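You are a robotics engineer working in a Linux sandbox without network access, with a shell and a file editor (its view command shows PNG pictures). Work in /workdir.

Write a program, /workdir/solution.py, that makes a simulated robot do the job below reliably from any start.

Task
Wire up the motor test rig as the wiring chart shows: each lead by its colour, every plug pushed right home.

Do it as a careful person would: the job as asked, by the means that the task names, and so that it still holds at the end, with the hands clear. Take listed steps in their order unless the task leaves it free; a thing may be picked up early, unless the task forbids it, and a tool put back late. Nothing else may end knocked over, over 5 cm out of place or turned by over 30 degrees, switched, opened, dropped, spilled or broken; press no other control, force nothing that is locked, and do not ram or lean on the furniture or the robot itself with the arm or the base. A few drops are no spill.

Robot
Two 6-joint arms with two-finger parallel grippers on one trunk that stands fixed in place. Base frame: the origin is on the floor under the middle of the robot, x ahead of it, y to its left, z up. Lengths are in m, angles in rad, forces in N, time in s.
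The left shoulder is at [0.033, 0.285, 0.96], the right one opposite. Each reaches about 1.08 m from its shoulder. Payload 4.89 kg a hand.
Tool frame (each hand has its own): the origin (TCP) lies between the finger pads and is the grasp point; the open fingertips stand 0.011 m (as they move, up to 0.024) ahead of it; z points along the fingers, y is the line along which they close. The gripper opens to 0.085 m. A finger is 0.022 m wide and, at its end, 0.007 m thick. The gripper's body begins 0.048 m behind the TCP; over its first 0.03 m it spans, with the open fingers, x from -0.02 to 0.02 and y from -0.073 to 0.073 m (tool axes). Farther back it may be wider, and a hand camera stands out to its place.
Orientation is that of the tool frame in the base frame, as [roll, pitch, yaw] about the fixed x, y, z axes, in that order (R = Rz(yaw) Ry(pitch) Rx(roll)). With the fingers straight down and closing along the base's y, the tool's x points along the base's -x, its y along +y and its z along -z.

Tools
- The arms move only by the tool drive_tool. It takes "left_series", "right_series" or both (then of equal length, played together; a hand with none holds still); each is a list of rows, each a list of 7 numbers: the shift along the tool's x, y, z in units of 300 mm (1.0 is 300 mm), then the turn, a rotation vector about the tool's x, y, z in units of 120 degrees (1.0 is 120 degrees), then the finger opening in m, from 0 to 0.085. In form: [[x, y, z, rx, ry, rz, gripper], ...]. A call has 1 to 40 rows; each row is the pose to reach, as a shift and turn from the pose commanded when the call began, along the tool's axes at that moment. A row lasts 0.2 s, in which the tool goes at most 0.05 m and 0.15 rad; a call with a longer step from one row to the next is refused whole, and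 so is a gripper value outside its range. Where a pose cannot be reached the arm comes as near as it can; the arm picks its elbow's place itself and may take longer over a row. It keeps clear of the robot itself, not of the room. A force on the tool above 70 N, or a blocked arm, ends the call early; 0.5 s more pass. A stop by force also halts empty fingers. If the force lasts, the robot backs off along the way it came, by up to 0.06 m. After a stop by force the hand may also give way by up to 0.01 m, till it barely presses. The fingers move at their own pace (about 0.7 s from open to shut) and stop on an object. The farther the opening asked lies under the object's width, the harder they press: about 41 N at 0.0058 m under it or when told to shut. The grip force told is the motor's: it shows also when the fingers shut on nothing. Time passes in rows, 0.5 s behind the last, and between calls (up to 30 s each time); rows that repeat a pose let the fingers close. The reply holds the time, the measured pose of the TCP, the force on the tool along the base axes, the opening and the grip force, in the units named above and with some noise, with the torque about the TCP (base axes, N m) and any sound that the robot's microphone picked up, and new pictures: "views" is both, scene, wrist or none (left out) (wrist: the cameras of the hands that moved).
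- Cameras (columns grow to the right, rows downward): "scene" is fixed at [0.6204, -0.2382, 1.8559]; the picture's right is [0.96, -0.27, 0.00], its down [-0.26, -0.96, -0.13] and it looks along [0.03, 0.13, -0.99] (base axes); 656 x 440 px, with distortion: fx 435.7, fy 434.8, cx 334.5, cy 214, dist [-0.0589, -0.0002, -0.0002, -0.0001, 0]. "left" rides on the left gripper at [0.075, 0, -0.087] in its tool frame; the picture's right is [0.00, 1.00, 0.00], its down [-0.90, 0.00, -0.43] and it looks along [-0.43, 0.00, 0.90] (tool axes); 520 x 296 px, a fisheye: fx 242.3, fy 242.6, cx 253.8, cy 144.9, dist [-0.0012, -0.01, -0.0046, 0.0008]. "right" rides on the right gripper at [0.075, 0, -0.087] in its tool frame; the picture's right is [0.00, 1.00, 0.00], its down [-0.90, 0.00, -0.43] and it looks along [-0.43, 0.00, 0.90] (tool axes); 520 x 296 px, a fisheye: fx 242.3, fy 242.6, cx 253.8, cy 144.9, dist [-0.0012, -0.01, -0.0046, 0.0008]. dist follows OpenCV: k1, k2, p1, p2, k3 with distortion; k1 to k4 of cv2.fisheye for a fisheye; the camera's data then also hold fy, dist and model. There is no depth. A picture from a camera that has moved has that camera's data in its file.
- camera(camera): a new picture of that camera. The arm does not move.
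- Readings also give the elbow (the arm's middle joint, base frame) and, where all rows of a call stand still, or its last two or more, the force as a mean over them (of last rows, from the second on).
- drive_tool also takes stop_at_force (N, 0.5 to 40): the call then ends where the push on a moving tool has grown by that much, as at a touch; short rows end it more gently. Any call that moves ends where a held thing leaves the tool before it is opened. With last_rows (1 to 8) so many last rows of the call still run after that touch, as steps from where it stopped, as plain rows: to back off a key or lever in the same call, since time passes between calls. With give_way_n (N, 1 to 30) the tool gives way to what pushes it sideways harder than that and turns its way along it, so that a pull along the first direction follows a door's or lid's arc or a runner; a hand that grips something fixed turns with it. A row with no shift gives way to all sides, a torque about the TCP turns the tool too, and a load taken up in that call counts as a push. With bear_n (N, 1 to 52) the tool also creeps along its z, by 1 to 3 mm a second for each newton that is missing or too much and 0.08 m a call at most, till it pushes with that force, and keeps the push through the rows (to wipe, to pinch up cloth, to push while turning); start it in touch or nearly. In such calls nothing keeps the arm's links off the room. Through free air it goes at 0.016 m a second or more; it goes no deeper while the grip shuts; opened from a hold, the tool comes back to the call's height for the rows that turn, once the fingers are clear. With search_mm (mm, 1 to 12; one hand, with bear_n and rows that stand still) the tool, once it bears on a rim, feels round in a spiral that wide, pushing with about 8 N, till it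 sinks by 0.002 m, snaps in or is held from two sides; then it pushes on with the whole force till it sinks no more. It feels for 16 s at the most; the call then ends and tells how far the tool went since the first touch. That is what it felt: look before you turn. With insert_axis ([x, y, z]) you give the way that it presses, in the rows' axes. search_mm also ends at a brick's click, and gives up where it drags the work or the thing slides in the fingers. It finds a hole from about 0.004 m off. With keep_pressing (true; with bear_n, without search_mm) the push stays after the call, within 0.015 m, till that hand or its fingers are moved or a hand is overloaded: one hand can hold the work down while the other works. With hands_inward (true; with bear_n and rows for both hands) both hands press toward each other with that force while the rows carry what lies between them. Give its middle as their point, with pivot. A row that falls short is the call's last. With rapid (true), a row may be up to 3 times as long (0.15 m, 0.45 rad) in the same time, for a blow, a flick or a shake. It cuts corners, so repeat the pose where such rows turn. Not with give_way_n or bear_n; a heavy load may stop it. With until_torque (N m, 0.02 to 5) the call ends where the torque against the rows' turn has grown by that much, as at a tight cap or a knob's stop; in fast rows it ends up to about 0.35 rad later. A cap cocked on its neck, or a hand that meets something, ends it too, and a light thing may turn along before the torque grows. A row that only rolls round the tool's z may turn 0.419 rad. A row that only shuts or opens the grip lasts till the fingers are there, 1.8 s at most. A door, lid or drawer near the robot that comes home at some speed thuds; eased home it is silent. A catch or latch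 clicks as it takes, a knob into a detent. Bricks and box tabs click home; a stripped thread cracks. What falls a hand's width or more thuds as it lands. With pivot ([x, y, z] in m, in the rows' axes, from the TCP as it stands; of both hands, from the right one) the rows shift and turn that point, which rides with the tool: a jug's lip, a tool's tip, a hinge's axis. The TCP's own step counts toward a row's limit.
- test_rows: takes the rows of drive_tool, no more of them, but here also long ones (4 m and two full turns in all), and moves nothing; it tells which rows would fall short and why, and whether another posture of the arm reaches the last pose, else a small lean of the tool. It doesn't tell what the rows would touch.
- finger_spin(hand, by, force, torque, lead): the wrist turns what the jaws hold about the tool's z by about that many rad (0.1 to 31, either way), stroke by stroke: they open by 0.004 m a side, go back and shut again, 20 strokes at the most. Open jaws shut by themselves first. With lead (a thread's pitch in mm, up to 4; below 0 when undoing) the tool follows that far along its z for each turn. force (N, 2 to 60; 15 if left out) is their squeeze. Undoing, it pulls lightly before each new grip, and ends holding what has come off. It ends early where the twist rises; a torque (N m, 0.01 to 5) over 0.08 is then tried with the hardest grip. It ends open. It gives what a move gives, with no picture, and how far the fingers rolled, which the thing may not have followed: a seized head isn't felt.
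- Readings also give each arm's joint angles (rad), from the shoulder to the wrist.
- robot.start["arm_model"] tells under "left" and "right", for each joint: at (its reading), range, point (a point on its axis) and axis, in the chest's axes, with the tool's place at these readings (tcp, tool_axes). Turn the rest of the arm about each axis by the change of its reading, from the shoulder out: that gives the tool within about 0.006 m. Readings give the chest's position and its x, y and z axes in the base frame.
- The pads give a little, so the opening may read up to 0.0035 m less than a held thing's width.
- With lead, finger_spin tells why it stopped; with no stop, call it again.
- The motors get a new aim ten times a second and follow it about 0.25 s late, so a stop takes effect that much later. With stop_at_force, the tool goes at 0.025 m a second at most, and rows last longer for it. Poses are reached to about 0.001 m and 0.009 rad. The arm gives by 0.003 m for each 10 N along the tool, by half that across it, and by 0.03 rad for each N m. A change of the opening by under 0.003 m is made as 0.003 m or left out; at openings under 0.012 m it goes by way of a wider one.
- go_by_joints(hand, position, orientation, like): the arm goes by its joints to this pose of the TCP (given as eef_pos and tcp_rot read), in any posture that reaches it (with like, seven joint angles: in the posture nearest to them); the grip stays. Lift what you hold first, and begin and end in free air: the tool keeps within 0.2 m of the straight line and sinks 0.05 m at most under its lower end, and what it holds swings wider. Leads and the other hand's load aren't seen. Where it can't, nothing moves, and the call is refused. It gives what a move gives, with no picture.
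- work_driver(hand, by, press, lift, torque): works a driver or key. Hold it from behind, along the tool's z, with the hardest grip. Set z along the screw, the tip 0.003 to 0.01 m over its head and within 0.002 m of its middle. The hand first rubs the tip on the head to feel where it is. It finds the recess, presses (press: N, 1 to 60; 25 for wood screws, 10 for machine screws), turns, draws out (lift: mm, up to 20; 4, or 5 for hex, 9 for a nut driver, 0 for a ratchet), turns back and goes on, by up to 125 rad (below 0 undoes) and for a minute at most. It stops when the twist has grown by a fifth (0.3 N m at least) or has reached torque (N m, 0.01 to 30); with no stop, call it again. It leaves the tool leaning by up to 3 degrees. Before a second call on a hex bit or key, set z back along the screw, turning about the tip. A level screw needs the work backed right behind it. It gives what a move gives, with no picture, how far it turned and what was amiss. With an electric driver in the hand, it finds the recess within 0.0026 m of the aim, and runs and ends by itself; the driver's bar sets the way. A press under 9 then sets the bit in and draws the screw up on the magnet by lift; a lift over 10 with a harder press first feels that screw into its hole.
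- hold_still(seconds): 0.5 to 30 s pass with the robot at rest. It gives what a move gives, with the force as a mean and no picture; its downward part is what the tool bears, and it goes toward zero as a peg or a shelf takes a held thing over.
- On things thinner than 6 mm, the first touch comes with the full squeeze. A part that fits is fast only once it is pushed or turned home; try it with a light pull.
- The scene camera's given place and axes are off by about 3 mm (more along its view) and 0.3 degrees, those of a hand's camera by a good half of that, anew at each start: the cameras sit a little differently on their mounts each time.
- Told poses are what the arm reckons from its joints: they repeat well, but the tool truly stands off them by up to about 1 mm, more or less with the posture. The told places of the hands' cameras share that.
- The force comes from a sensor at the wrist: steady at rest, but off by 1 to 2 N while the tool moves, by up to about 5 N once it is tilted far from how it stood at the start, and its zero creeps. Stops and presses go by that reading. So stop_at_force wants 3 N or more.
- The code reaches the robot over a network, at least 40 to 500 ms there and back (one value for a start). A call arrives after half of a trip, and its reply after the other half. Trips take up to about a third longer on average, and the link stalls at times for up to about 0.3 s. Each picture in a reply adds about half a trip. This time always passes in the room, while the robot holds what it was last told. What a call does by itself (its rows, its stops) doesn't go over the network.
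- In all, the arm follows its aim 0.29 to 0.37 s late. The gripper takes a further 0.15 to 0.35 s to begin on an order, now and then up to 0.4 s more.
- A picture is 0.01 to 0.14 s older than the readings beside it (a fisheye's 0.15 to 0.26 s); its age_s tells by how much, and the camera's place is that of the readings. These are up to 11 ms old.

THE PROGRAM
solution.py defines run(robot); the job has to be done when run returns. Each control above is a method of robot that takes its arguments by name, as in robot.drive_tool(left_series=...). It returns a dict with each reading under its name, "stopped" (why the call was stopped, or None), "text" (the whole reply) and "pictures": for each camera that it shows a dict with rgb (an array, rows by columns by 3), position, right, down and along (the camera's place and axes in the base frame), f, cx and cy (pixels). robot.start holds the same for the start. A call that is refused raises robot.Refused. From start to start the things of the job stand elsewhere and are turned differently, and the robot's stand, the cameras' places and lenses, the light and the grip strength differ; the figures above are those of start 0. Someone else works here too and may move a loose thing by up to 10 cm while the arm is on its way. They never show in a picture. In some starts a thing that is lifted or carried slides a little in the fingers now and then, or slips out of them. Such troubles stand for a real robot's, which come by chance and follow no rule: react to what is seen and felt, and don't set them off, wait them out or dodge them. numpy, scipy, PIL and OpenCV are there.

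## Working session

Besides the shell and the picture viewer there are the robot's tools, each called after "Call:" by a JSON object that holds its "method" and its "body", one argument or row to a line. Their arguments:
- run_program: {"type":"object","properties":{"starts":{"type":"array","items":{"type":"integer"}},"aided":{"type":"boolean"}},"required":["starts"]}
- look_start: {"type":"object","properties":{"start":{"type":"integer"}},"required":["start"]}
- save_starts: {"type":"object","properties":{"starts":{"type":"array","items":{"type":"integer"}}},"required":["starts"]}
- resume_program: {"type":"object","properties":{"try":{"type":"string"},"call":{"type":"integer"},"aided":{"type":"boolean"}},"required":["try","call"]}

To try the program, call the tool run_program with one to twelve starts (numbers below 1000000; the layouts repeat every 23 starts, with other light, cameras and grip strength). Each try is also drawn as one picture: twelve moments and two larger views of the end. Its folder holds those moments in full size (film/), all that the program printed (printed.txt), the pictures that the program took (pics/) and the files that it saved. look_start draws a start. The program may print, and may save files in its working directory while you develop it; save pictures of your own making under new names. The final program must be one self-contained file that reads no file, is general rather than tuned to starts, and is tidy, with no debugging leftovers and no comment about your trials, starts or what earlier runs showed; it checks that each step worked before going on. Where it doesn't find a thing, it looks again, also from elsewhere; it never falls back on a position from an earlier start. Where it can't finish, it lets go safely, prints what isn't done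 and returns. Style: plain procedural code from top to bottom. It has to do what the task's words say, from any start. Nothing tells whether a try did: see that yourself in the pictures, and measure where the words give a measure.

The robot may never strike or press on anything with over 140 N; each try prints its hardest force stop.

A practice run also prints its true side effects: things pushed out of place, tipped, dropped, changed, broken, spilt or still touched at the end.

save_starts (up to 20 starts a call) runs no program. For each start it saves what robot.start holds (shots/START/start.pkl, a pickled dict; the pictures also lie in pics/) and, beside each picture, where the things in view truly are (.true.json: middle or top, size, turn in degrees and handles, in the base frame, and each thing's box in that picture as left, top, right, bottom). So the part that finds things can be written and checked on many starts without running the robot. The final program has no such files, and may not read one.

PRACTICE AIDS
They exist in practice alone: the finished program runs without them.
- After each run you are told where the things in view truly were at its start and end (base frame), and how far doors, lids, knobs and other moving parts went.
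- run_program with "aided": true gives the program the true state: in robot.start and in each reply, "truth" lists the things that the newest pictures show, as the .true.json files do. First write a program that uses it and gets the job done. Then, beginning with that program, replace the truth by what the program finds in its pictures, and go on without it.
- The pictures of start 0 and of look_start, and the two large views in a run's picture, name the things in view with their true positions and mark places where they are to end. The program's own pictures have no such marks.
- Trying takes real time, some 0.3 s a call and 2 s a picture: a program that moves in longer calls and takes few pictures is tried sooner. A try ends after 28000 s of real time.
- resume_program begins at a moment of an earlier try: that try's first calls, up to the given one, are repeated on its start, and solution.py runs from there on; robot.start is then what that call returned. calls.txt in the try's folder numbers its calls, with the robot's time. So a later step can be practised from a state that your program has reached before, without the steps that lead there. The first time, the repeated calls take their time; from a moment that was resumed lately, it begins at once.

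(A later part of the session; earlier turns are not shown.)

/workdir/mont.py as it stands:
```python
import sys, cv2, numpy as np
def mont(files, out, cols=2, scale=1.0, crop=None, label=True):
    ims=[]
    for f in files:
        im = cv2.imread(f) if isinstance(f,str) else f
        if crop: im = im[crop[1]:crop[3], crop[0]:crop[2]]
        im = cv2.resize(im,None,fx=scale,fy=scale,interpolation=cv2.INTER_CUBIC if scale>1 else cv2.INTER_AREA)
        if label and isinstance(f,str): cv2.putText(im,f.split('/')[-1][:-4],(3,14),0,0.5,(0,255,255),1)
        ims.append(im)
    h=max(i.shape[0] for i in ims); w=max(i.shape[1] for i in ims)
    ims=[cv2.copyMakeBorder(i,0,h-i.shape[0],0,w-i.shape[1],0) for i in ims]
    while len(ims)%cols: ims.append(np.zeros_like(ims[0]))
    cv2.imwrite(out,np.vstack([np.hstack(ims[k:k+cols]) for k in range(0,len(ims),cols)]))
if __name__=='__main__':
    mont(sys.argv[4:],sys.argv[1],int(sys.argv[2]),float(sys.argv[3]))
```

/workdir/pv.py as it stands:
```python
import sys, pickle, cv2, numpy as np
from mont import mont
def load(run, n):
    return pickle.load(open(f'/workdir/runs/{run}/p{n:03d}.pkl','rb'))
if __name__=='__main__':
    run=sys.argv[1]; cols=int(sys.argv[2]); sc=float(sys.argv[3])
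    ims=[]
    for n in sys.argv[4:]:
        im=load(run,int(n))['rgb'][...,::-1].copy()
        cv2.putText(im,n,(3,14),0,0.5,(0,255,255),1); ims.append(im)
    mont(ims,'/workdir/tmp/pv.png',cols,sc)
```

Call:
{"method": "run_program", "body": {
  "starts": [3000,3001,3002,3003,3004,3005,3006,3007,3008,3009,3010,3011],
  "aided": false
}}

```text
start 3000: the program ran to its end; ended at 508 s after 253 calls; force stops 0; side effects: none; picture: runs/030_start3000/film.png
truly, at the start (base frame, m): red lead middle [0.642, 0.312, 0.743]; red plug middle [0.759, 0.373, 0.747], turned -78.0 degrees; red plug middle [0.773, 0.301, 0.747], turned -77.0 degrees; yellow lead middle [0.674, 0.199, 0.743]; yellow plug middle [0.802, 0.223, 0.747], turned -93.0 degrees; yellow plug middle [0.799, 0.151, 0.747], turned -92.0 degrees; black lead middle [0.636, -0.056, 0.743]; black plug middle [0.731, 0.036, 0.747], turned -62.0 degrees; black plug middle [0.765, -0.028, 0.747], turned -62.0 degrees; green lead middle [0.607, -0.241, 0.742]; green plug middle [0.706, -0.155, 0.747], turned -65.0 degrees; green plug middle [0.737, -0.22, 0.747], turned -66.0 degrees; blue lead middle [0.658, -0.297, 0.744]; blue plug middle [0.789, -0.32, 0.747], turned -115.0 degrees; blue plug middle [0.757, -0.385, 0.747], turned -115.0 degrees
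truly, at the end (base frame, m): red lead middle [0.738, 0.131, 0.761]; red plug middle [0.854, 0.192, 0.792], turned -90.0 degrees; red plug middle [0.854, 0.101, 0.792], turned -90.0 degrees; yellow lead middle [0.764, 0.074, 0.767]; yellow plug middle [0.854, 0.248, 0.792], turned -90.0 degrees; yellow plug middle [0.854, -0.102, 0.792], turned -90.0 degrees; black lead middle [0.759, -0.126, 0.768]; black plug middle [0.854, 0.045, 0.792], turned -90.0 degrees; black plug middle [0.854, -0.297, 0.792], turned -90.0 degrees; green lead middle [0.765, -0.182, 0.758]; green plug middle [0.854, -0.011, 0.792], turned -90.0 degrees; green plug middle [0.854, -0.351, 0.792], turned -90.0 degrees; blue lead middle [0.732, -0.201, 0.759]; blue plug middle [0.854, -0.158, 0.792], turned -90.0 degrees; blue plug middle [0.854, -0.243, 0.792], turned -90.0 degrees
All ten plugs are home.

start 3001: the program ran to its end; ended at 528 s after 262 calls; force stops 0; side effects: none; picture: runs/030_start3001/film.png
truly, at the start (base frame, m): red lead middle [0.677, 0.347, 0.743]; red plug middle [0.809, 0.348, 0.747], turned -105.0 degrees; red plug middle [0.79, 0.279, 0.747], turned -105.0 degrees; yellow lead middle [0.637, 0.114, 0.744]; yellow plug middle [0.765, 0.153, 0.747], turned -88.0 degrees; yellow plug middle [0.763, 0.077, 0.747], turned -91.0 degrees; black lead middle [0.66, 0.017, 0.743]; black plug middle [0.789, -0.006, 0.747], turned -116.0 degrees; black plug middle [0.757, -0.071, 0.747], turned -116.0 degrees; green lead middle [0.608, -0.242, 0.742]; green plug middle [0.712, -0.161, 0.747], turned -68.0 degrees; green plug middle [0.739, -0.228, 0.747], turned -68.0 degrees; blue lead middle [0.537, -0.365, 0.728]; blue plug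 middle [0.663, -0.337, 0.747], turned -93.0 degrees; blue plug middle [0.659, -0.408, 0.747], turned -93.0 degrees
truly, at the end (base frame, m): red lead middle [0.731, 0.144, 0.763]; red plug middle [0.854, 0.192, 0.792], turned -90.0 degrees; red plug middle [0.854, 0.101, 0.792], turned -90.0 degrees; yellow lead middle [0.763, 0.072, 0.769]; yellow plug middle [0.854, 0.248, 0.792], turned -90.0 degrees; yellow plug middle [0.854, -0.102, 0.792], turned -90.0 degrees; black lead middle [0.759, -0.126, 0.767]; black plug middle [0.854, 0.045, 0.792], turned -90.0 degrees; black plug middle [0.854, -0.297, 0.792], turned -90.0 degrees; green lead middle [0.763, -0.182, 0.76]; green plug middle [0.854, -0.011, 0.792], turned -90.0 degrees; green plug middle [0.854, -0.351, 0.792], turned -90.0 degrees; blue lead middle [0.731, -0.199, 0.762]; blue plug middle [0.854, -0.158, 0.792], turned -90.0 degrees; blue plug middle [0.854, -0.243, 0.792], turned -90.0 degrees
All ten plugs are home.

start 3002: the program ran to its end; ended at 479 s after 237 calls; force stops 0; side effects: none; picture: runs/030_start3002/film.png
truly, at the start (base frame, m): red lead middle [0.611, 0.324, 0.742]; red plug middle [0.742, 0.337, 0.747], turned -100.0 degrees; red plug middle [0.729, 0.266, 0.747], turned -100.0 degrees; yellow lead middle [0.66, 0.007, 0.743]; yellow plug middle [0.736, 0.114, 0.747], turned -51.0 degrees; yellow plug middle [0.781, 0.058, 0.747], turned -50.0 degrees; black lead middle [0.649, -0.125, 0.744]; black plug middle [0.753, -0.043, 0.747], turned -67.0 degrees; black plug middle [0.78, -0.111, 0.747], turned -68.0 degrees; green lead middle [0.671, -0.284, 0.743]; green plug middle [0.791, -0.23, 0.747], turned -81.0 degrees; green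 plug middle [0.802, -0.301, 0.747], turned -81.0 degrees; blue lead middle [0.731, -0.422, 0.743]; blue plug middle [0.862, -0.432, 0.747], turned -110.0 degrees; blue plug middle [0.837, -0.5, 0.747], turned -110.0 degrees
truly, at the end (base frame, m): red lead middle [0.731, 0.144, 0.763]; red plug middle [0.854, 0.192, 0.792], turned -90.0 degrees; red plug middle [0.854, 0.101, 0.792], turned -90.0 degrees; yellow lead middle [0.768, 0.074, 0.762]; yellow plug middle [0.854, 0.248, 0.792], turned -90.0 degrees; yellow plug middle [0.854, -0.102, 0.792], turned -90.0 degrees; black lead middle [0.765, -0.126, 0.759]; black plug middle [0.854, 0.045, 0.792], turned -90.0 degrees; black plug middle [0.854, -0.297, 0.792], turned -90.0 degrees; green lead middle [0.762, -0.181, 0.763]; green plug middle [0.854, -0.011, 0.792], turned -90.0 degrees; green plug middle [0.854, -0.351, 0.792], turned -90.0 degrees; blue lead middle [0.731, -0.197, 0.763]; blue plug middle [0.854, -0.158, 0.792], turned -90.0 degrees; blue plug middle [0.854, -0.243, 0.792], turned -90.0 degrees
truly, parts that move: radio tuning knob turns from 0 (shut) to 270 (open) degrees: 0 at the start, 0 to 0 on the way, 0 at the end
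All ten plugs are home.

start 3003: the program ran to its end; ended at 574 s after 251 calls; force stops 0; side effects: none; picture: runs/030_start3003/film.png
truly, at the start (base frame, m): red lead middle [0.716, 0.328, 0.743]; red plug middle [0.841, 0.37, 0.747], turned -87.0 degrees; red plug middle [0.845, 0.298, 0.747], turned -87.0 degrees; yellow lead middle [0.662, 0.084, 0.743]; yellow plug middle [0.79, 0.053, 0.747], turned -119.0 degrees; yellow plug middle [0.755, -0.009, 0.747], turned -119.0 degrees; black lead middle [0.673, -0.103, 0.743]; black plug middle [0.798, -0.06, 0.747], turned -87.0 degrees; black plug middle [0.802, -0.132, 0.747], turned -87.0 degrees; green lead middle [0.649, -0.253, 0.743]; green plug middle [0.767, -0.196, 0.747], turned -80.0 degrees; green plug middle [0.78, -0.267, 0.747], turned -80.0 degrees; blue lead middle [0.649, -0.435, 0.743]; blue plug middle [0.772, -0.388, 0.747], turned -85.0 degrees; blue plug middle [0.778, -0.459, 0.747], turned -85.0 degrees
truly, at the end (base frame, m): red lead middle [0.731, 0.095, 0.763]; red plug middle [0.854, 0.142, 0.792], turned -90.0 degrees; red plug middle [0.854, 0.051, 0.792], turned -90.0 degrees; yellow lead middle [0.764, 0.023, 0.767]; yellow plug middle [0.854, 0.198, 0.792], turned -90.0 degrees; yellow plug middle [0.854, -0.152, 0.792], turned -90.0 degrees; black lead middle [0.761, -0.175, 0.766]; black plug middle [0.854, -0.005, 0.792], turned -90.0 degrees; black plug middle [0.854, -0.347, 0.792], turned -90.0 degrees; green lead middle [0.764, -0.231, 0.759]; green plug middle [0.854, -0.061, 0.792], turned -90.0 degrees; green plug middle [0.854, -0.401, 0.792], turned -90.0 degrees; blue lead middle [0.732, -0.241, 0.762]; blue plug middle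 [0.854, -0.208, 0.792], turned -90.0 degrees; blue plug middle [0.854, -0.293, 0.792], turned -90.0 degrees
All ten plugs are home.

start 3004: the program ran to its end; ended at 599 s after 320 calls; force stops 0; side effects: none; picture: runs/030_start3004/film.png
truly, at the start (base frame, m): red lead middle [0.68, 0.301, 0.743]; red plug middle [0.811, 0.284, 0.747], turned -114.0 degrees; red plug middle [0.782, 0.217, 0.747], turned -114.0 degrees; yellow lead middle [0.659, 0.112, 0.743]; yellow plug middle [0.775, 0.171, 0.747], turned -78.0 degrees; yellow plug middle [0.791, 0.101, 0.747], turned -84.0 degrees; black lead middle [0.634, -0.02, 0.745]; black plug middle [0.761, 0.016, 0.747], turned -88.0 degrees; black plug middle [0.761, -0.059, 0.747], turned -91.0 degrees; green lead middle [0.612, -0.167, 0.742]; green plug middle [0.74, -0.198, 0.747], turned -116.0 degrees; green plug middle [0.704, -0.26, 0.747], turned -121.0 degrees; blue lead middle [0.691, -0.561, 0.743]; blue plug middle [0.768, -0.454, 0.747], turned -52.0 degrees; blue plug middle [0.813, -0.511, 0.747], turned -52.0 degrees
truly, at the end (base frame, m): red lead middle [0.731, 0.093, 0.763]; red plug middle [0.854, 0.142, 0.792], turned -90.0 degrees; red plug middle [0.854, 0.051, 0.792], turned -90.0 degrees; yellow lead middle [0.766, 0.023, 0.764]; yellow plug middle [0.854, 0.198, 0.792], turned -90.0 degrees; yellow plug middle [0.854, -0.152, 0.792], turned -90.0 degrees; black lead middle [0.763, -0.176, 0.761]; black plug middle [0.854, -0.005, 0.792], turned -90.0 degrees; black plug middle [0.854, -0.347, 0.792], turned -90.0 degrees; green lead middle [0.764, -0.231, 0.759]; green plug middle [0.854, -0.061, 0.792], turned -90.0 degrees; green plug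 middle [0.854, -0.401, 0.792], turned -90.0 degrees; blue lead middle [0.73, -0.253, 0.763]; blue plug middle [0.854, -0.208, 0.792], turned -90.0 degrees; blue plug middle [0.854, -0.293, 0.792], turned -90.0 degrees
truly, parts that move: radio tuning knob turns from 0 (shut) to 270 (open) degrees: 0 at the start, 0 to 0 on the way, 0 at the end
All ten plugs are home.

start 3005: the program ran to its end; ended at 810 s after 372 calls; force stops 0; side effects: none; picture: runs/030_start3005/film.png
truly, at the start (base frame, m): red lead middle [0.604, 0.195, 0.742]; red plug middle [0.719, 0.263, 0.747], turned -75.0 degrees; red plug middle [0.732, 0.193, 0.747], turned -76.0 degrees; yellow lead middle [0.65, 0.065, 0.744]; yellow plug middle [0.774, 0.113, 0.747], turned -82.0 degrees; yellow plug middle [0.779, 0.041, 0.747], turned -87.0 degrees; black lead middle [0.649, -0.102, 0.743]; black plug middle [0.765, -0.04, 0.747], turned -78.0 degrees; black plug middle [0.781, -0.11, 0.747], turned -78.0 degrees; green lead middle [0.675, -0.301, 0.743]; green plug middle [0.793, -0.24, 0.747], turned -79.0 degrees; green plug middle [0.807, -0.311, 0.747], turned -79.0 degrees; blue lead middle [0.667, -0.346, 0.744]; blue plug middle [0.793, -0.386, 0.747], turned -123.0 degrees; blue plug middle [0.753, -0.446, 0.747], turned -122.0 degrees
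truly, at the end (base frame, m): red lead middle [0.731, 0.094, 0.763]; red plug middle [0.854, 0.142, 0.792], turned -90.0 degrees; red plug middle [0.854, 0.051, 0.792], turned -90.0 degrees; yellow lead middle [0.763, 0.022, 0.77]; yellow plug middle [0.854, 0.198, 0.792], turned -90.0 degrees; yellow plug middle [0.854, -0.152, 0.792], turned -90.0 degrees; black lead middle [0.758, -0.175, 0.771]; black plug middle [0.854, -0.005, 0.792], turned -90.0 degrees; black plug middle [0.854, -0.347, 0.792], turned -90.0 degrees; green lead middle [0.763, -0.22, 0.764]; green plug middle [0.854, -0.061, 0.792], turned -90.0 degrees; green plug middle [0.854, -0.401, 0.792], turned -90.0 degrees; blue lead middle [0.731, -0.248, 0.762]; blue plug middle [0.854, -0.208, 0.792], turned -90.0 degrees; blue plug middle [0.854, -0.293, 0.792], turned -90.0 degrees; wiring chart middle [1.142, -0.154, 0.873], turned -93.0 degrees
truly, parts that move: radio tuning knob turns from 0 (shut) to 270 (open) degrees: 0 at the start, 0 to 0 on the way, 0 at the end
All ten plugs are home.

start 3006: the program ran to its end; ended at 457 s after 222 calls; force stops 0; side effects: none; picture: runs/030_start3006/film.png
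truly, at the start (base frame, m): red lead middle [0.597, 0.189, 0.743]; red plug middle [0.689, 0.284, 0.747], turned -60.0 degrees; red plug middle [0.724, 0.221, 0.747], turned -59.0 degrees; yellow lead middle [0.648, 0.091, 0.744]; yellow plug middle [0.762, 0.159, 0.747], turned -76.0 degrees; yellow plug middle [0.78, 0.089, 0.747], turned -76.0 degrees; black lead middle [0.666, -0.083, 0.743]; black plug middle [0.797, -0.099, 0.747], turned -113.0 degrees; black plug middle [0.769, -0.166, 0.747], turned -113.0 degrees; green lead middle [0.675, -0.245, 0.743]; green plug middle [0.807, -0.237, 0.747], turned -102.0 degrees; green plug middle [0.791, -0.308, 0.747], turned -102.0 degrees; blue lead middle [0.615, -0.536, 0.742]; blue plug middle [0.712, -0.447, 0.747], turned -63.0 degrees; blue plug middle [0.744, -0.511, 0.747], turned -63.0 degrees
truly, at the end (base frame, m): red lead middle [0.731, 0.098, 0.762]; red plug middle [0.854, 0.142, 0.792], turned -90.0 degrees; red plug middle [0.854, 0.051, 0.792], turned -90.0 degrees; yellow lead middle [0.761, 0.023, 0.771]; yellow plug middle [0.854, 0.198, 0.792], turned -90.0 degrees; yellow plug middle [0.854, -0.152, 0.792], turned -90.0 degrees; black lead middle [0.764, -0.175, 0.761]; black plug middle [0.854, -0.005, 0.792], turned -90.0 degrees; black plug middle [0.854, -0.347, 0.792], turned -90.0 degrees; green lead middle [0.763, -0.231, 0.76]; green plug middle [0.854, -0.061, 0.792], turned -90.0 degrees; green plug middle [0.854, -0.401, 0.792], turned -90.0 degrees; blue lead middle [0.731, -0.248, 0.763]; blue plug middle [0.854, -0.208, 0.792], turned -90.0 degrees; blue plug middle [0.854, -0.293, 0.792], turned -90.0 degrees
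truly, parts that move: radio tuning knob turns from 0 (shut) to 270 (open) degrees: 0 at the start, 0 to 0 on the way, 0 at the end
All ten plugs are home.

start 3007: the program ran to its end; ended at 488 s after 260 calls; force stops 0; side effects: none; picture: runs/030_start3007/film.png
truly, at the start (base frame, m): red lead middle [0.638, 0.34, 0.743]; red plug middle [0.762, 0.296, 0.747], turned -126.0 degrees; red plug middle [0.72, 0.237, 0.747], turned -126.0 degrees; yellow lead middle [0.65, 0.047, 0.743]; yellow plug middle [0.752, 0.13, 0.747], turned -66.0 degrees; yellow plug middle [0.781, 0.064, 0.747], turned -66.0 degrees; black lead middle [0.688, -0.075, 0.743]; black plug middle [0.813, -0.033, 0.747], turned -87.0 degrees; black plug middle [0.816, -0.105, 0.747], turned -87.0 degrees; green lead middle [0.625, -0.216, 0.743]; green plug middle [0.747, -0.168, 0.747], turned -85.0 degrees; green plug middle [0.754, -0.24, 0.747], turned -85.0 degrees; blue lead middle [0.683, -0.457, 0.743]; blue plug middle [0.782, -0.371, 0.747], turned -65.0 degrees; blue plug middle [0.813, -0.436, 0.747], turned -65.0 degrees
truly, at the end (base frame, m): red lead middle [0.731, 0.144, 0.763]; red plug middle [0.854, 0.192, 0.792], turned -90.0 degrees; red plug middle [0.854, 0.101, 0.792], turned -90.0 degrees; yellow lead middle [0.765, 0.073, 0.767]; yellow plug middle [0.854, 0.248, 0.792], turned -90.0 degrees; yellow plug middle [0.854, -0.102, 0.792], turned -90.0 degrees; black lead middle [0.765, -0.125, 0.759]; black plug middle [0.854, 0.045, 0.792], turned -90.0 degrees; black plug middle [0.854, -0.297, 0.792], turned -90.0 degrees; green lead middle [0.763, -0.183, 0.761]; green plug middle [0.854, -0.011, 0.792], turned -90.0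 degrees; green plug middle [0.854, -0.351, 0.792], turned -90.0 degrees; blue lead middle [0.731, -0.198, 0.763]; blue plug middle [0.854, -0.158, 0.792], turned -90.0 degrees; blue plug middle [0.854, -0.243, 0.792], turned -90.0 degrees
All ten plugs are home.

start 3008: the program ran to its end; ended at 845 s after 338 calls; force stops 0; side effects: none; picture: runs/030_start3008/film.png
truly, at the start (base frame, m): red lead middle [0.689, 0.3, 0.743]; red plug middle [0.82, 0.311, 0.747], turned -101.0 degrees; red plug middle [0.806, 0.241, 0.747], turned -101.0 degrees; yellow lead middle [0.675, 0.024, 0.743]; yellow plug middle [0.805, 0.047, 0.747], turned -96.0 degrees; yellow plug middle [0.798, -0.025, 0.747], turned -96.0 degrees; black lead middle [0.672, -0.142, 0.743]; black plug middle [0.801, -0.117, 0.747], turned -95.0 degrees; black plug middle [0.795, -0.189, 0.747], turned -95.0 degrees; green lead middle [0.656, -0.343, 0.743]; green plug middle [0.761, -0.263, 0.747], turned -69.0 degrees; green plug middle [0.787, -0.33, 0.747], turned -69.0 degrees; blue lead middle [0.713, -0.582, 0.742]; blue plug middle [0.805, -0.483, 0.747], turned -51.0 degrees; blue plug middle [0.85, -0.539, 0.747], turned -51.0 degrees
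truly, at the end (base frame, m): red lead middle [0.731, 0.097, 0.762]; red plug middle [0.854, 0.142, 0.792], turned -90.0 degrees; red plug middle [0.854, 0.051, 0.792], turned -90.0 degrees; yellow lead middle [0.762, 0.021, 0.771]; yellow plug middle [0.854, 0.198, 0.792], turned -90.0 degrees; yellow plug middle [0.854, -0.152, 0.792], turned -90.0 degrees; black lead middle [0.758, -0.175, 0.77]; black plug middle [0.854, -0.005, 0.792], turned -90.0 degrees; black plug middle [0.854, -0.347, 0.792], turned -90.0 degrees; green lead middle [0.761, -0.231, 0.764]; green plug middle [0.854, -0.061, 0.792], turned -90.0 degrees; green plug middle [0.854, -0.401, 0.792], turned -90.0 degrees; blue lead middle [0.725, -0.236, 0.761]; blue plug middle [0.854, -0.208, 0.792], turned -90.0 degrees; blue plug middle [0.854, -0.293, 0.792], turned -90.0 degrees
All ten plugs are home.

start 3009: the program ran to its end; ended at 572 s after 257 calls; force stops 0; side effects: none; picture: runs/030_start3009/film.png
truly, at the start (base frame, m): red lead middle [0.67, 0.266, 0.743]; red plug middle [0.795, 0.306, 0.747], turned -88.0 degrees; red plug middle [0.798, 0.234, 0.747], turned -87.0 degrees; yellow lead middle [0.664, 0.164, 0.744]; yellow plug middle [0.796, 0.155, 0.747], turned -110.0 degrees; yellow plug middle [0.771, 0.088, 0.747], turned -111.0 degrees; black lead middle [0.671, -0.057, 0.743]; black plug middle [0.792, -0.001, 0.747], turned -81.0 degrees; black plug middle [0.8, -0.074, 0.747], turned -81.0 degrees; green lead middle [0.662, -0.205, 0.744]; green plug middle [0.792, -0.226, 0.747], turned -114.0 degrees; green plug middle [0.761, -0.291, 0.747], turned -115.0 degrees; blue lead middle [0.609, -0.542, 0.742]; blue plug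 middle [0.685, -0.434, 0.747], turned -51.0 degrees; blue plug middle [0.73, -0.49, 0.747], turned -51.0 degrees
truly, at the end (base frame, m): red lead middle [0.733, 0.089, 0.761]; red plug middle [0.854, 0.142, 0.792], turned -90.0 degrees; red plug middle [0.854, 0.051, 0.792], turned -90.0 degrees; yellow lead middle [0.763, 0.023, 0.766]; yellow plug middle [0.854, 0.198, 0.792], turned -89.0 degrees; yellow plug middle [0.854, -0.152, 0.792], turned -90.0 degrees; black lead middle [0.765, -0.177, 0.759]; black plug middle [0.854, -0.005, 0.792], turned -90.0 degrees; black plug middle [0.854, -0.347, 0.792], turned -90.0 degrees; green lead middle [0.763, -0.231, 0.761]; green plug middle [0.854, -0.061, 0.792], turned -90.0 degrees; green plug middle [0.854, -0.401, 0.792], turned -90.0 degrees; blue lead middle [0.731, -0.248, 0.763]; blue plug middle [0.854, -0.208, 0.792], turned -90.0 degrees; blue plug middle [0.854, -0.293, 0.792], turned -90.0 degrees; wiring chart middle [1.134, -0.159, 0.873], turned -91.0 degrees
truly, parts that move: radio tuning knob turns from 0 (shut) to 270 (open) degrees: 0 at the start, 0 to 0 on the way, 0 at the end
All ten plugs are home.

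start 3010: the program ran to its end; ended at 1287 s after 606 calls; force stops 0; side effects: none; picture: runs/030_start3010/film.png
truly, at the start (base frame, m): red lead middle [0.646, 0.238, 0.743]; red plug middle [0.769, 0.286, 0.747], turned -85.0 degrees; red plug middle [0.776, 0.214, 0.747], turned -85.0 degrees; yellow lead middle [0.618, 0.018, 0.743]; yellow plug middle [0.724, 0.103, 0.747], turned -69.0 degrees; yellow plug middle [0.744, 0.032, 0.747], turned -64.0 degrees; black lead middle [0.687, -0.106, 0.744]; black plug middle [0.818, -0.071, 0.747], turned -84.0 degrees; black plug middle [0.811, -0.143, 0.747], turned -93.0 degrees; green lead middle [0.643, -0.255, 0.743]; green plug middle [0.773, -0.22, 0.747], turned -93.0 degrees; green plug middle [0.769, -0.291, 0.747], turned -97.0 degrees; blue lead middle [0.638, -0.338, 0.744]; blue plug middle [0.765, -0.374, 0.747], turned -122.0 degrees; blue plug middle [0.728, -0.436, 0.747], turned -121.0 degrees
truly, at the end (base frame, m): red lead middle [0.732, 0.144, 0.761]; red plug middle [0.854, 0.192, 0.792], turned -90.0 degrees; red plug middle [0.854, 0.101, 0.792], turned -90.0 degrees; yellow lead middle [0.766, 0.066, 0.771]; yellow plug middle [0.854, 0.248, 0.792], turned -90.0 degrees; yellow plug middle [0.854, -0.102, 0.792], turned -90.0 degrees; black lead middle [0.76, -0.125, 0.769]; black plug middle [0.854, 0.045, 0.792], turned -90.0 degrees; black plug middle [0.854, -0.297, 0.792], turned -90.0 degrees; green lead middle [0.762, -0.176, 0.76]; green plug middle [0.854, -0.011, 0.792], turned -90.0 degrees; green plug middle [0.854, -0.351, 0.792], turned -90.0 degrees; blue lead middle [0.73, -0.217, 0.762]; blue plug middle [0.854, -0.158, 0.792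], turned -90.0 degrees; blue plug middle [0.854, -0.243, 0.792], turned -90.0 degrees
truly, parts that move: radio tuning knob turns from 0 (shut) to 270 (open) degrees: 0 at the start, 0 to 0 on the way, 0 at the end
All ten plugs are home.

start 3011: the program ran to its end; ended at 460 s after 231 calls; force stops 0; side effects: none; picture: runs/030_start3011/film.png
truly, at the start (base frame, m): red lead middle [0.681, 0.329, 0.743]; red plug middle [0.79, 0.403, 0.747], turned -71.0 degrees; red plug middle [0.813, 0.335, 0.747], turned -71.0 degrees; yellow lead middle [0.67, 0.19, 0.744]; yellow plug middle [0.802, 0.187, 0.747], turned -105.0 degrees; yellow plug middle [0.781, 0.118, 0.747], turned -107.0 degrees; black lead middle [0.656, -0.087, 0.745]; black plug middle [0.771, -0.008, 0.747], turned -70.0 degrees; black plug middle [0.796, -0.076, 0.747], turned -70.0 degrees; green lead middle [0.593, -0.127, 0.742]; green plug middle [0.723, -0.145, 0.747], turned -114.0 degrees; green plug middle [0.694, -0.211, 0.747], turned -114.0 degrees; blue lead middle [0.67, -0.227, 0.743]; blue plug middle [0.795, -0.271, 0.747], turned -125.0 degrees; blue plug middle [0.753, -0.33, 0.747], turned -125.0 degrees
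truly, at the end (base frame, m): red lead middle [0.731, 0.144, 0.763]; red plug middle [0.854, 0.192, 0.792], turned -90.0 degrees; red plug middle [0.854, 0.101, 0.792], turned -90.0 degrees; yellow lead middle [0.762, 0.072, 0.77]; yellow plug middle [0.854, 0.248, 0.792], turned -90.0 degrees; yellow plug middle [0.854, -0.102, 0.792], turned -90.0 degrees; black lead middle [0.754, -0.126, 0.769]; black plug middle [0.854, 0.045, 0.792], turned -90.0 degrees; black plug middle [0.854, -0.297, 0.792], turned -90.0 degrees; green lead middle [0.757, -0.18, 0.77]; green plug middle [0.854, -0.011, 0.792], turned -90.0 degrees; green plug middle [0.854, -0.351, 0.792], turned -90.0 degrees; blue lead middle [0.732, -0.197, 0.76]; blue plug middle [0.854, -0.158, 0.792], turned -90.0 degrees; blue plug middle [0.854, -0.243, 0.792], turned -90.0 degrees
truly, parts that move: radio tuning knob turns from 0 (shut) to 270 (open) degrees: 0 at the start, 0 to 0 on the way, 0 at the end
All ten plugs are home.
```

```bash
cd /workdir; python3 brief.py '030_*' | cut -c1-260; cat runs/030_*/log.txt | grep '^touch' | awk '{printf "%.4f\n",$2}' | sort | uniq -c | tr '\n' ';'; echo; grep -H '^off.*True' runs/030_*/log.txt | cut -c1-120; grep -v '^      ' runs/030_start3010/log.txt | grep -Ev '^(push|free|ROUND|short|  p... (front|gap|inspect))' | cut -c1-150 | sed -n 30,190p
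```

```text
030_start3000 L10 11 3k 4g 6b 9gp 7b 8kp 0y 5y 2r:reachT 2rp 1r(0 repush)
030_start3001 L11 10 3k 4g 6b 9g 8ke 0y 7b 5y 2r 1r(1 repush)
030_start3002 L12 11 9g 8k 5y 3k 0y 2r 1r 4g 6b:reachT 6b 7b(0 repush)
030_start3003 L13 11 3k 4g 6b 9g 8k 0y 5y 2r 1r 7b:reachT 7b(0 repush)
030_start3004 L14 13 9g 8k 4g 3k 0y 5y 2r 1r:reachT 1r 6bS 6bS 7b:reachT 7b(1 repush)
030_start3005 L15 12 3k 4g 6b 9g 8ke!p0[THUD] 8k!p3S(0 repush)[POP] 4ge 5y 2r 0y 1r 7b(2 repush)
030_start3006 L16 10 9g 8k 3k 4g 5y 2r 0y 1r 6b 7b(0 repush)
030_start3007 L17 12 3k 4g 9g 8k 0y 5y:reachT 5y 2r 6b 1r 7b:reachT 7b(0 repush)
030_start3008 L18 17 5y 3k 0y:reachT 2r 0y 1r:reachT 1r 4g 9g 8k:reach 8k:reach 8k:reachT 6b:reachT 6b 7b:reachT 7b 8kp(0 repush)
030_start3009 L19 12 9g 8k 3k 0y 4g:miss 4g 5y 2r:reachT 1r 6b 2re 7b(0 repush)
030_start3010 L20 30 0y 2r 5y 1r 4g 9g 8k:reachT 8ke 3k:reachT 6b:reachT 3k:reach 3k:reach 6bp 7b 3k:reach 3k:reach 3k:reachT 3k:reachT 3k:blkT 3ke 3k:reachT 3k!p2S 3k:reachT 3k!p2S 3k:reachT 3k!p2S 3k:blkT 3ke!p2S 3k:reachT 3k!p3S(0 repush)
030_start3011 L21 10 3k 4gp 6b 7b 9ge 8k 0y 5y 2r 1r(0 repush)
      1 0.0140;      5 0.0143;      5 0.0144;      5 0.0145;     10 0.0147;     26 0.0148;     29 0.0149;      3 0.0150;     28 0.0151;     15 0.0152;      1 0.0155;      1 0.0156;      1 0.0161;      1 0.0185;
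runs/030_start3010/log.txt:off [-0.0003  0.0028  0.    ] True
take held [0.25, 0.45, 0.1, 0.6]
socket 4 green [ 0.762 -0.221  0.747 -0.042  0.   ]
  p035 high r green [ 0.763 -0.22   0.747 -0.045 -0.001] ov 0.95
way [0.25, 0.0, 0.0, 0.0] 0
  p036 down r green [ 0.762 -0.219  0.747 -0.042 -0.001] ov 0.94
off [-0.0008  0.0004 -0.    ] False
touch 0.0156
take held [0.25, 0.45, 0.1, 0.6]
socket 9 green [ 0.769 -0.296  0.747 -0.623  0.   ]
  p041 high r green [ 0.769 -0.294  0.747 -0.635 -0.001] ov 0.93
way [0.25, 0.0, 0.0, 0.0] 11
  p042 down r green [ 0.769 -0.294  0.747 -0.636 -0.002] ov 0.92
off [-0.0002  0.0003 -0.    ] False
touch 0.0151
take held [0.25, 0.45, 0.1, 0.6]
socket 8 black [ 0.798 -0.137  0.747 -0.621  0.   ]
take blocked []
tug right 0.0 [ 0.721 -0.108  0.747  0.004  0.   ] [ 0.625 -0.163  0.747  0.004  0.   ] after [ 0.705 -0.171  0.747 -0.621  0.   ] 51 [0. 0. 0. 0.]
tug right 0.0 [ 0.721 -0.107  0.747 -0.028  0.   ] [ 0.625 -0.162  0.747 -0.028  0.   ] after [ 0.706 -0.17   0.747 -0.621  0.   ] 51 [0. 0. 0. 0.]
cord 0.0031
socket 8 black [ 0.719 -0.167  0.747 -0.446  0.   ]
  p050 high r black [ 0.719 -0.165  0.746 -0.491 -0.002] ov 0.88
way [0.25, -0.02, 0.0, 0.0] 514
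  p051 down r black [ 0.717 -0.163  0.747 -0.503 -0.   ] ov 0.73
off [-0.0022  0.0003  0.    ] False
touch 0.0151
take held [0.25, 0.45, 0.1, 0.6]
socket 3 black [ 0.834 -0.15   0.747 -0.793  0.   ]
take blocked []
tug right 0.0 [ 0.717 -0.114  0.747  1.457  0.   ] [ 0.662 -0.209  0.747  1.457  0.   ] after [ 0.778 -0.169  0.747 -0.793  0.   ] 51 [0. 0. 0. 0.]
tug right 0.0 [ 0.721 -0.101  0.747  1.395  0.   ] [ 0.643 -0.179  0.747  1.395  0.   ] after [ 0.765 -0.161  0.747 -0.793  0.   ] 51 [0. 0. 0. 1.]
cord 0.0031
socket 6 blue [ 0.765 -0.372  0.747 -1.119  0.   ]
take blocked []
tug right 0.0 [ 0.702 -0.23   0.747 -0.025  0.   ] [ 0.666 -0.094  0.747 -0.025  0.   ] after [ 0.718 -0.241  0.747 -1.119  0.   ] 51 [0. 0. 0. 0.]
tug right 0.0 [ 0.702 -0.23   0.747 -0.119  0.   ] [ 0.673 -0.124  0.747 -0.119  0.   ] after [ 0.727 -0.269  0.747 -1.119  0.   ] 51 [0. 0. 0. 0.]
cord 0.0029
socket 3 black [ 0.809 -0.145  0.747 -0.779  0.   ]
take blocked []
tug right 0.0 [ 0.712 -0.088  0.747  0.536  0.   ] [ 0.655 -0.145  0.747  0.536  0.   ] after [ 0.768 -0.145  0.747 -0.779  0.   ] 51 [0. 0. 0. 0.]
socket 3 black [ 0.813 -0.15   0.747 -0.783  0.   ]
take blocked []
tug right 0.0 [ 0.714 -0.088  0.747  0.532  0.   ] [ 0.659 -0.183  0.747  0.532  0.   ] after [ 0.773 -0.158  0.747 -0.783  0.   ] 51 [0. 0. 0. 0.]
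socket 6 blue [ 0.764 -0.258  0.747 -0.87   0.   ]
  p068 high r blue [ 0.763 -0.257  0.747 -0.882 -0.002] ov 0.94
way [0.25, 0.0, 0.0, 1.0] 777
  p069 down r blue [ 0.763 -0.256  0.747 -0.881 -0.002] ov 0.92
off [-0.0009  0.0008 -0.    ] False
touch 0.0161
take held [0.25, 0.45, 0.1, 0.6]
socket 7 blue [ 0.697 -0.368  0.747 -1.268  0.   ]
  p074 high r blue [ 0.697 -0.365  0.747 -1.274 -0.001] ov 0.95
way [0.25, 0.0, 0.0, 0.0] 0
  p075 down r blue [ 0.697 -0.364  0.747 -1.274 -0.001] ov 0.90
off [-0.0003  0.0002 -0.    ] False
touch 0.0148
take held [0.25, 0.45, 0.1, 0.6]
socket 3 black [ 0.818 -0.154  0.747 -0.626  0.   ]
take blocked []
tug right 0.0 [ 0.703 -0.084  0.747  0.592  0.   ] [ 0.625 -0.161  0.747  0.592  0.   ] after [ 0.76  -0.156  0.747 -0.626  0.   ] 51 [0. 0. 0. 0.]
socket 3 black [ 0.828 -0.095  0.747 -0.846  0.   ]
take blocked []
tug right 0.0 [ 0.714 -0.077  0.747  0.529  0.   ] [ 0.666 -0.09   0.747  0.529  0.   ] after [ 0.781 -0.094  0.747 -0.846  0.   ] 51 [0. 0. 0. 0.]
socket 3 black [ 0.811 -0.148  0.747 -0.723  0.   ]
take blocked []
tug right 0.0 [ 0.676 -0.114  0.747  1.121  0.   ] [ 0.621 -0.209  0.747  1.121  0.   ] after [ 0.753 -0.166  0.747 -0.723  0.   ] 51 [0. 0. 0. 0.]
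tug right 0.0 [ 0.693 -0.208  0.747 -1.49   0.   ] [ 0.693 -0.318  0.747 -1.49   0.   ] after [ 0.768 -0.209  0.747 -0.723  0.   ] 51 [0. 0. 0. 1.]
cord 0.0029
socket 3 black [ 0.815 -0.107  0.747 -0.727  0.   ]
take blocked []
tug right 0.0 [ 0.707 -0.122  0.747  0.742  0.   ] [ 0.601 -0.15   0.747  0.742  0.   ] after [ 0.708 -0.128  0.747 -0.727  0.   ] 51 [0. 0. 0. 0.]
tug right 0.0 [ 0.706 -0.123  0.747  0.648  0.   ] [ 0.629 -0.144  0.747  0.648  0.   ] after [ 0.737 -0.122  0.747 -0.727  0.   ] 51 [ 0.    -0.004  
cord 0.0031
socket 3 black [ 0.748 -0.128  0.747 -0.38   0.   ]
  p092 high l black [ 0.749 -0.13   0.747 -0.047 -0.004] ov 0.76
way [0.25, 0.0, 0.0, 1.0] 894
  p093 down l black [ 0.748 -0.127  0.747 -0.252  0.002] ov 0.70
off [-0.0003  0.0028  0.    ] True
take blocked [0.25, 0.45, 0.1, 0.6]
tug right 0.0 [ 0.686 -0.114  0.747  0.308  0.   ] [ 0.658 -0.008  0.747  0.308  0.   ] after [ 0.717 -0.026  0.747 -0.38   0.   ] 51 [0. 0. 0. 0.]
tug right 0.0 [ 0.7   -0.13   0.747  0.621  0.   ] [0.664 0.005 0.747 0.621 0.   ] after [ 0.712  0.007  0.747 -0.38   0.   ] 51 [ 0.    -0.008  0.   
cord 0.0029
socket 3 black [ 0.734 -0.005  0.747  0.642  0.   ]
  p097 high l black [ 0.737 -0.004  0.746  0.556 -0.003] ov 0.82
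way [0.25, -0.012, 0.0, 0.0] 247
  p098 down l black [ 0.738 -0.003  0.747  0.595 -0.004] ov 0.52
off [0. 0. 0.] False
touch 0.0148
take held [0.25, 0.45, 0.1, 0.6]
socket 3 black [ 0.819 -0.001  0.747  0.497  0.   ]
take blocked []
tug right 0.0 [ 0.734 -0.044  0.747  0.559  0.   ] [ 0.613 -0.114  0.747  0.559  0.   ] after [ 0.697 -0.069  0.747  0.497  0.   ] 51 [0. 0. 0. 0.]
tug right 0.0 [ 0.721 -0.054  0.747  0.903  0.   ] [ 0.599 -0.124  0.747  0.903  0.   ] after [ 0.697 -0.069  0.747  0.497  0.   ] 51 [0. 0. 0. 0.]
cord 0.0023
socket 3 black [ 0.698 -0.072  0.747  0.043  0.   ]
  p106 high l black [ 0.699 -0.072  0.746  0.297  0.001] ov 0.86
way [0.25, 0.0, 0.0, 0.0] 327
  p107 down l black [ 0.702 -0.07   0.747  0.262 -0.005] ov 0.66
off [0. 0. 0.] False
touch 0.0148
take held [0.25, 0.45, 0.1, 0.6]
searched 6.6 [-1.7  0.3 -0.2]
socket 3 black [0.824 0.025 0.747 0.617 0.   ]
take blocked []
tug right 0.0 [ 0.712 -0.078  0.747  1.242  0.   ] [ 0.676 -0.214  0.747  1.242  0.   ] after [ 0.756 -0.084  0.747  0.617  0.   ] 51 [0. 0. 0. 0.]
tug right 0.0 [ 0.727 -0.051  0.747  0.992  0.   ] [ 0.605 -0.121  0.747  0.992  0.   ] after [ 0.708 -0.052  0.747  0.617  0.   ] 51 [ 0.    -0.004  
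cord 0.0029
socket 3 black [ 0.71  -0.059  0.747  0.102  0.   ]
  p115 high l black [ 0.71  -0.058  0.749  0.228  0.003] ov 0.85
way [0.25, 0.0, 0.0, 0.0] 285
  p116 down l black [ 0.717 -0.056  0.747  0.175 -0.003] ov 0.63
off [0. 0. 0.] False
touch 0.014
take held [0.25, 0.45, 0.1, 0.6]
searched 5.0 [-1.3  1.5 -0.7]
socket 3 black [ 0.81  -0.004  0.747  0.593  0.   ]
take blocked []
tug right 0.0 [ 0.726 -0.045  0.747  0.468  0.   ] [ 0.62  -0.073  0.747  0.468  0.   ] after [ 0.706 -0.039  0.747  0.593  0.   ] 51 [0. 0. 0. 0.]
tug right 0.0 [ 0.719 -0.046  0.747  0.718  0.   ] [ 0.598 -0.116  0.747  0.718  0.   ] after [ 0.686 -0.07   0.747  0.593  0.   ] 51 [0. 0. 0. 0.]
cord 0.0029
socket 3 black [ 0.688 -0.072  0.747  0.157  0.   ]
  p124 high l black [ 0.689 -0.072  0.747  0.285  0.002] ov 0.88
way [0.25, 0.0, 0.0, 0.0] 84
  p125 down l black [ 0.693 -0.07   0.747  0.241 -0.004] ov 0.62
off [0. 0. 0.] False
touch 0.0151
take held [0.25, 0.45, 0.1, 0.6]
searched 6.1 [-0.1 -1.7 -0.9]
socket 3 black [0.788 0.01  0.747 0.463 0.   ]
  p130 high l black [0.79  0.01  0.748 0.345 0.001] ov 0.84
way [0.45, 0.0, 0.0, 0.0] 548
  p131 down l black [0.788 0.009 0.747 0.444 0.003] ov 0.74
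off [-0.0016 -0.      0.0001] False
touch 0.0185
take blocked [0.45, 0.6]
tug right 0.0 [ 0.724 -0.03   0.747  0.713  0.   ] [ 0.655 -0.07   0.747  0.713  0.   ] after [ 0.719 -0.031  0.747  0.463  0.   ] 51 [0. 0. 0. 0.]
tug right 0.0 [ 0.718 -0.037  0.747  0.838  0.   ] [ 0.662 -0.093  0.747  0.838  0.   ] after [ 0.729 -0.044  0.747  0.463  0.   ] 51 [0. 0. 0. 0.]
cord 0.0029
socket 3 black [ 0.733 -0.046  0.747  0.742  0.   ]
  p135 high l black [ 0.735 -0.044  0.745  0.481 -0.002] ov 0.88
way [0.25, -0.016, 0.0, 0.0] 667
  p136 down l black [ 0.736 -0.043  0.747  0.512 -0.005] ov 0.56
off [0. 0. 0.] False
touch 0.0148
take held [0.25, 0.45, 0.1, 0.6]
searched 8.7 [-7.6  0.2  0.6]
socket 3 black [0.821 0.018 0.747 0.497 0.   ]
take blocked []
tug right 0.0 [ 0.725 -0.044  0.747  0.903  0.   ] [ 0.604 -0.114  0.747  0.903  0.   ] after [ 0.702 -0.055  0.747  0.497  0.   ] 51 [0. 0. 0. 0.]
tug right 0.0 [ 0.727 -0.042  0.747  0.997  0.   ] [ 0.606 -0.112  0.747  0.997  0.   ] after [ 0.701 -0.054  0.747  0.497  0.   ] 51 [ 0.    -0.004  
cord 0.0023
socket 3 black [ 0.699 -0.056  0.747  0.448  0.   ]
  p144 high l black [ 0.702 -0.054  0.746  0.326  0.001] ov 0.87
way [0.25, 0.0, 0.0, 0.0] 392
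  p145 down l black [ 0.703 -0.054  0.747  0.322 -0.005] ov 0.66
off [0. 0. 0.] False
touch 0.0148
take held [0.25, 0.45, 0.1, 0.6]
searched 6.9 [-2.1  0.1 -0.6]
real time 2565
```

```bash
cd /workdir && grep -A24 'p107 down' runs/030_start3010/log.txt | cut -c1-230; grep -A22 'p145 down' runs/030_start3010/log.txt | cut -c1-200 | grep -v '^      c'; python3 pv.py 030_start3010 3 1.2 106 107 108 144 145 146
```

```text
  p107 down l black [ 0.702 -0.07   0.747  0.262 -0.005] ov 0.66
off [0. 0. 0.] False
      c385 t772.2 l [ 0.692 -0.074  0.767] e[-0.2  0.5  0. ] r[1. 2. 0.] F[-0.  0.  0.] w0.0148 
touch 0.0148
      c386 t774.0 l [ 0.692 -0.074  0.767] e[-0.2  0.5  0. ] r[1. 2. 0.] F[-0.  0.  0.] w0.0140 
free 17 0.128
      c387 t776.7 l [ 0.664 -0.078  0.769] e[0.4 0.6 0.1] r[1. 2. 0.] F[ 0.  0. -1.] w0.0140 
take held [0.25, 0.45, 0.1, 0.6]
      c388 t790.8 l [0.806 0.045 0.812] e[0.5 0.2 0. ] r[ 5.  5. -1.] F[-0.  0.  0.] w0.0140 
  p108 front l black [ 0.82   0.044  0.791 -0.007 -0.005] ov 0.62
      c390 t794.4 l [0.82  0.045 0.811] e[-4.4 -0.1 -0.3] r[ 6. 14. -1.] F[-1. -0. -1.] w0.0140 stopped in row 14 (left hand): the force on the tool changed by as much as was asked; the 
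push 0.007 10 False depth 2.0 [-1.1 -0.3 -0.6] set()
      c391 t808.7 l [0.826 0.045 0.819] e[ 5.9 -0.1  7.9] r[20. 65. -6.] F[-2.  0. -0.] w0.0140 stopped in row 3 (left hand): it sank and bears again, or is held from two sides; the comm
searched 6.6 [-1.7  0.3 -0.2]
      c392 t813.3 l [0.842 0.044 0.819] e[-7.9 -0.3 -0.2] r[ 3. 23. -3.] F[-26.   4.   3.] w0.0140 
push 0.0306 34 True depth 22.2 [-25.7   4.2   2.7] set()
      c393 t814.6 l [0.842 0.045 0.819] e[-0.1  0.1 -0.1] r[-2. -4.  1.] F[-3.  0. -1.] w0.0140 
      c394 t816.4 l [0.842 0.045 0.819] e[-0.1  0.1 -0.1] r[-2. -4.  1.] F[-0.  0. -0.] w0.0260 
      c395 t818.4 l [0.842 0.044 0.879] e[-0.6 -0.2 -0.4] r[-0. -6.  1.] F[ 0.  0. -1.] w0.0260 
  p109 gap None l black [ 0.844  0.045  0.792 -0.003  0.   ] ov 0.00
      c397 t819.9 l [0.842 0.044 0.878] e[-0.6 -0.2 -0.5] r[-2. -6.  1.] F[ 0.  0. -1.] w0.0260 
      c398 t821.3 l [0.842 0.044 0.878] e[-0.6 -0.2 -0.5] r[-2. -6.  1.] F[ 0.  0. -1.] w0.0260 
      c399 t824.2 l [0.78  0.088 0.98 ] e[-1.   0.2 -0.4] r[-4. -6. -2.] F[ 0. -0. -0.] w0.0853 r [ 0.781 -0.193  0.98 ] e[ 1.  -0.5  0.1] r[ 2. -1. -2.] F[0. 1. 0.] w0.0853 
ROUND 22 missing set() tries {0: 1, 2: 1, 5: 1, 1: 1, 4: 1, 9: 1, 8: 2, 3: 11, 6: 2, 7: 1}
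socket 3 black [0.824 0.025 0.747 0.617 0.   ]
  p145 down l black [ 0.703 -0.054  0.747  0.322 -0.005] ov 0.66
off [0. 0. 0.] False
touch 0.0148
free 0 0.126
take held [0.25, 0.45, 0.1, 0.6]
  p146 front l black [0.819 0.048 0.792 0.107 0.001] ov 0.66
push 0.007 10 False depth 2.8 [-1.1 -0.2  0.3] set()
searched 6.9 [-2.1  0.1 -0.6]
push 0.0306 34 True depth 24.3 [-19.8   0.9  -2.7] set()
  p147 gap 0.006015856089286925 l black [ 0.844  0.045  0.792 -0.003  0.   ] ov 0.00
```

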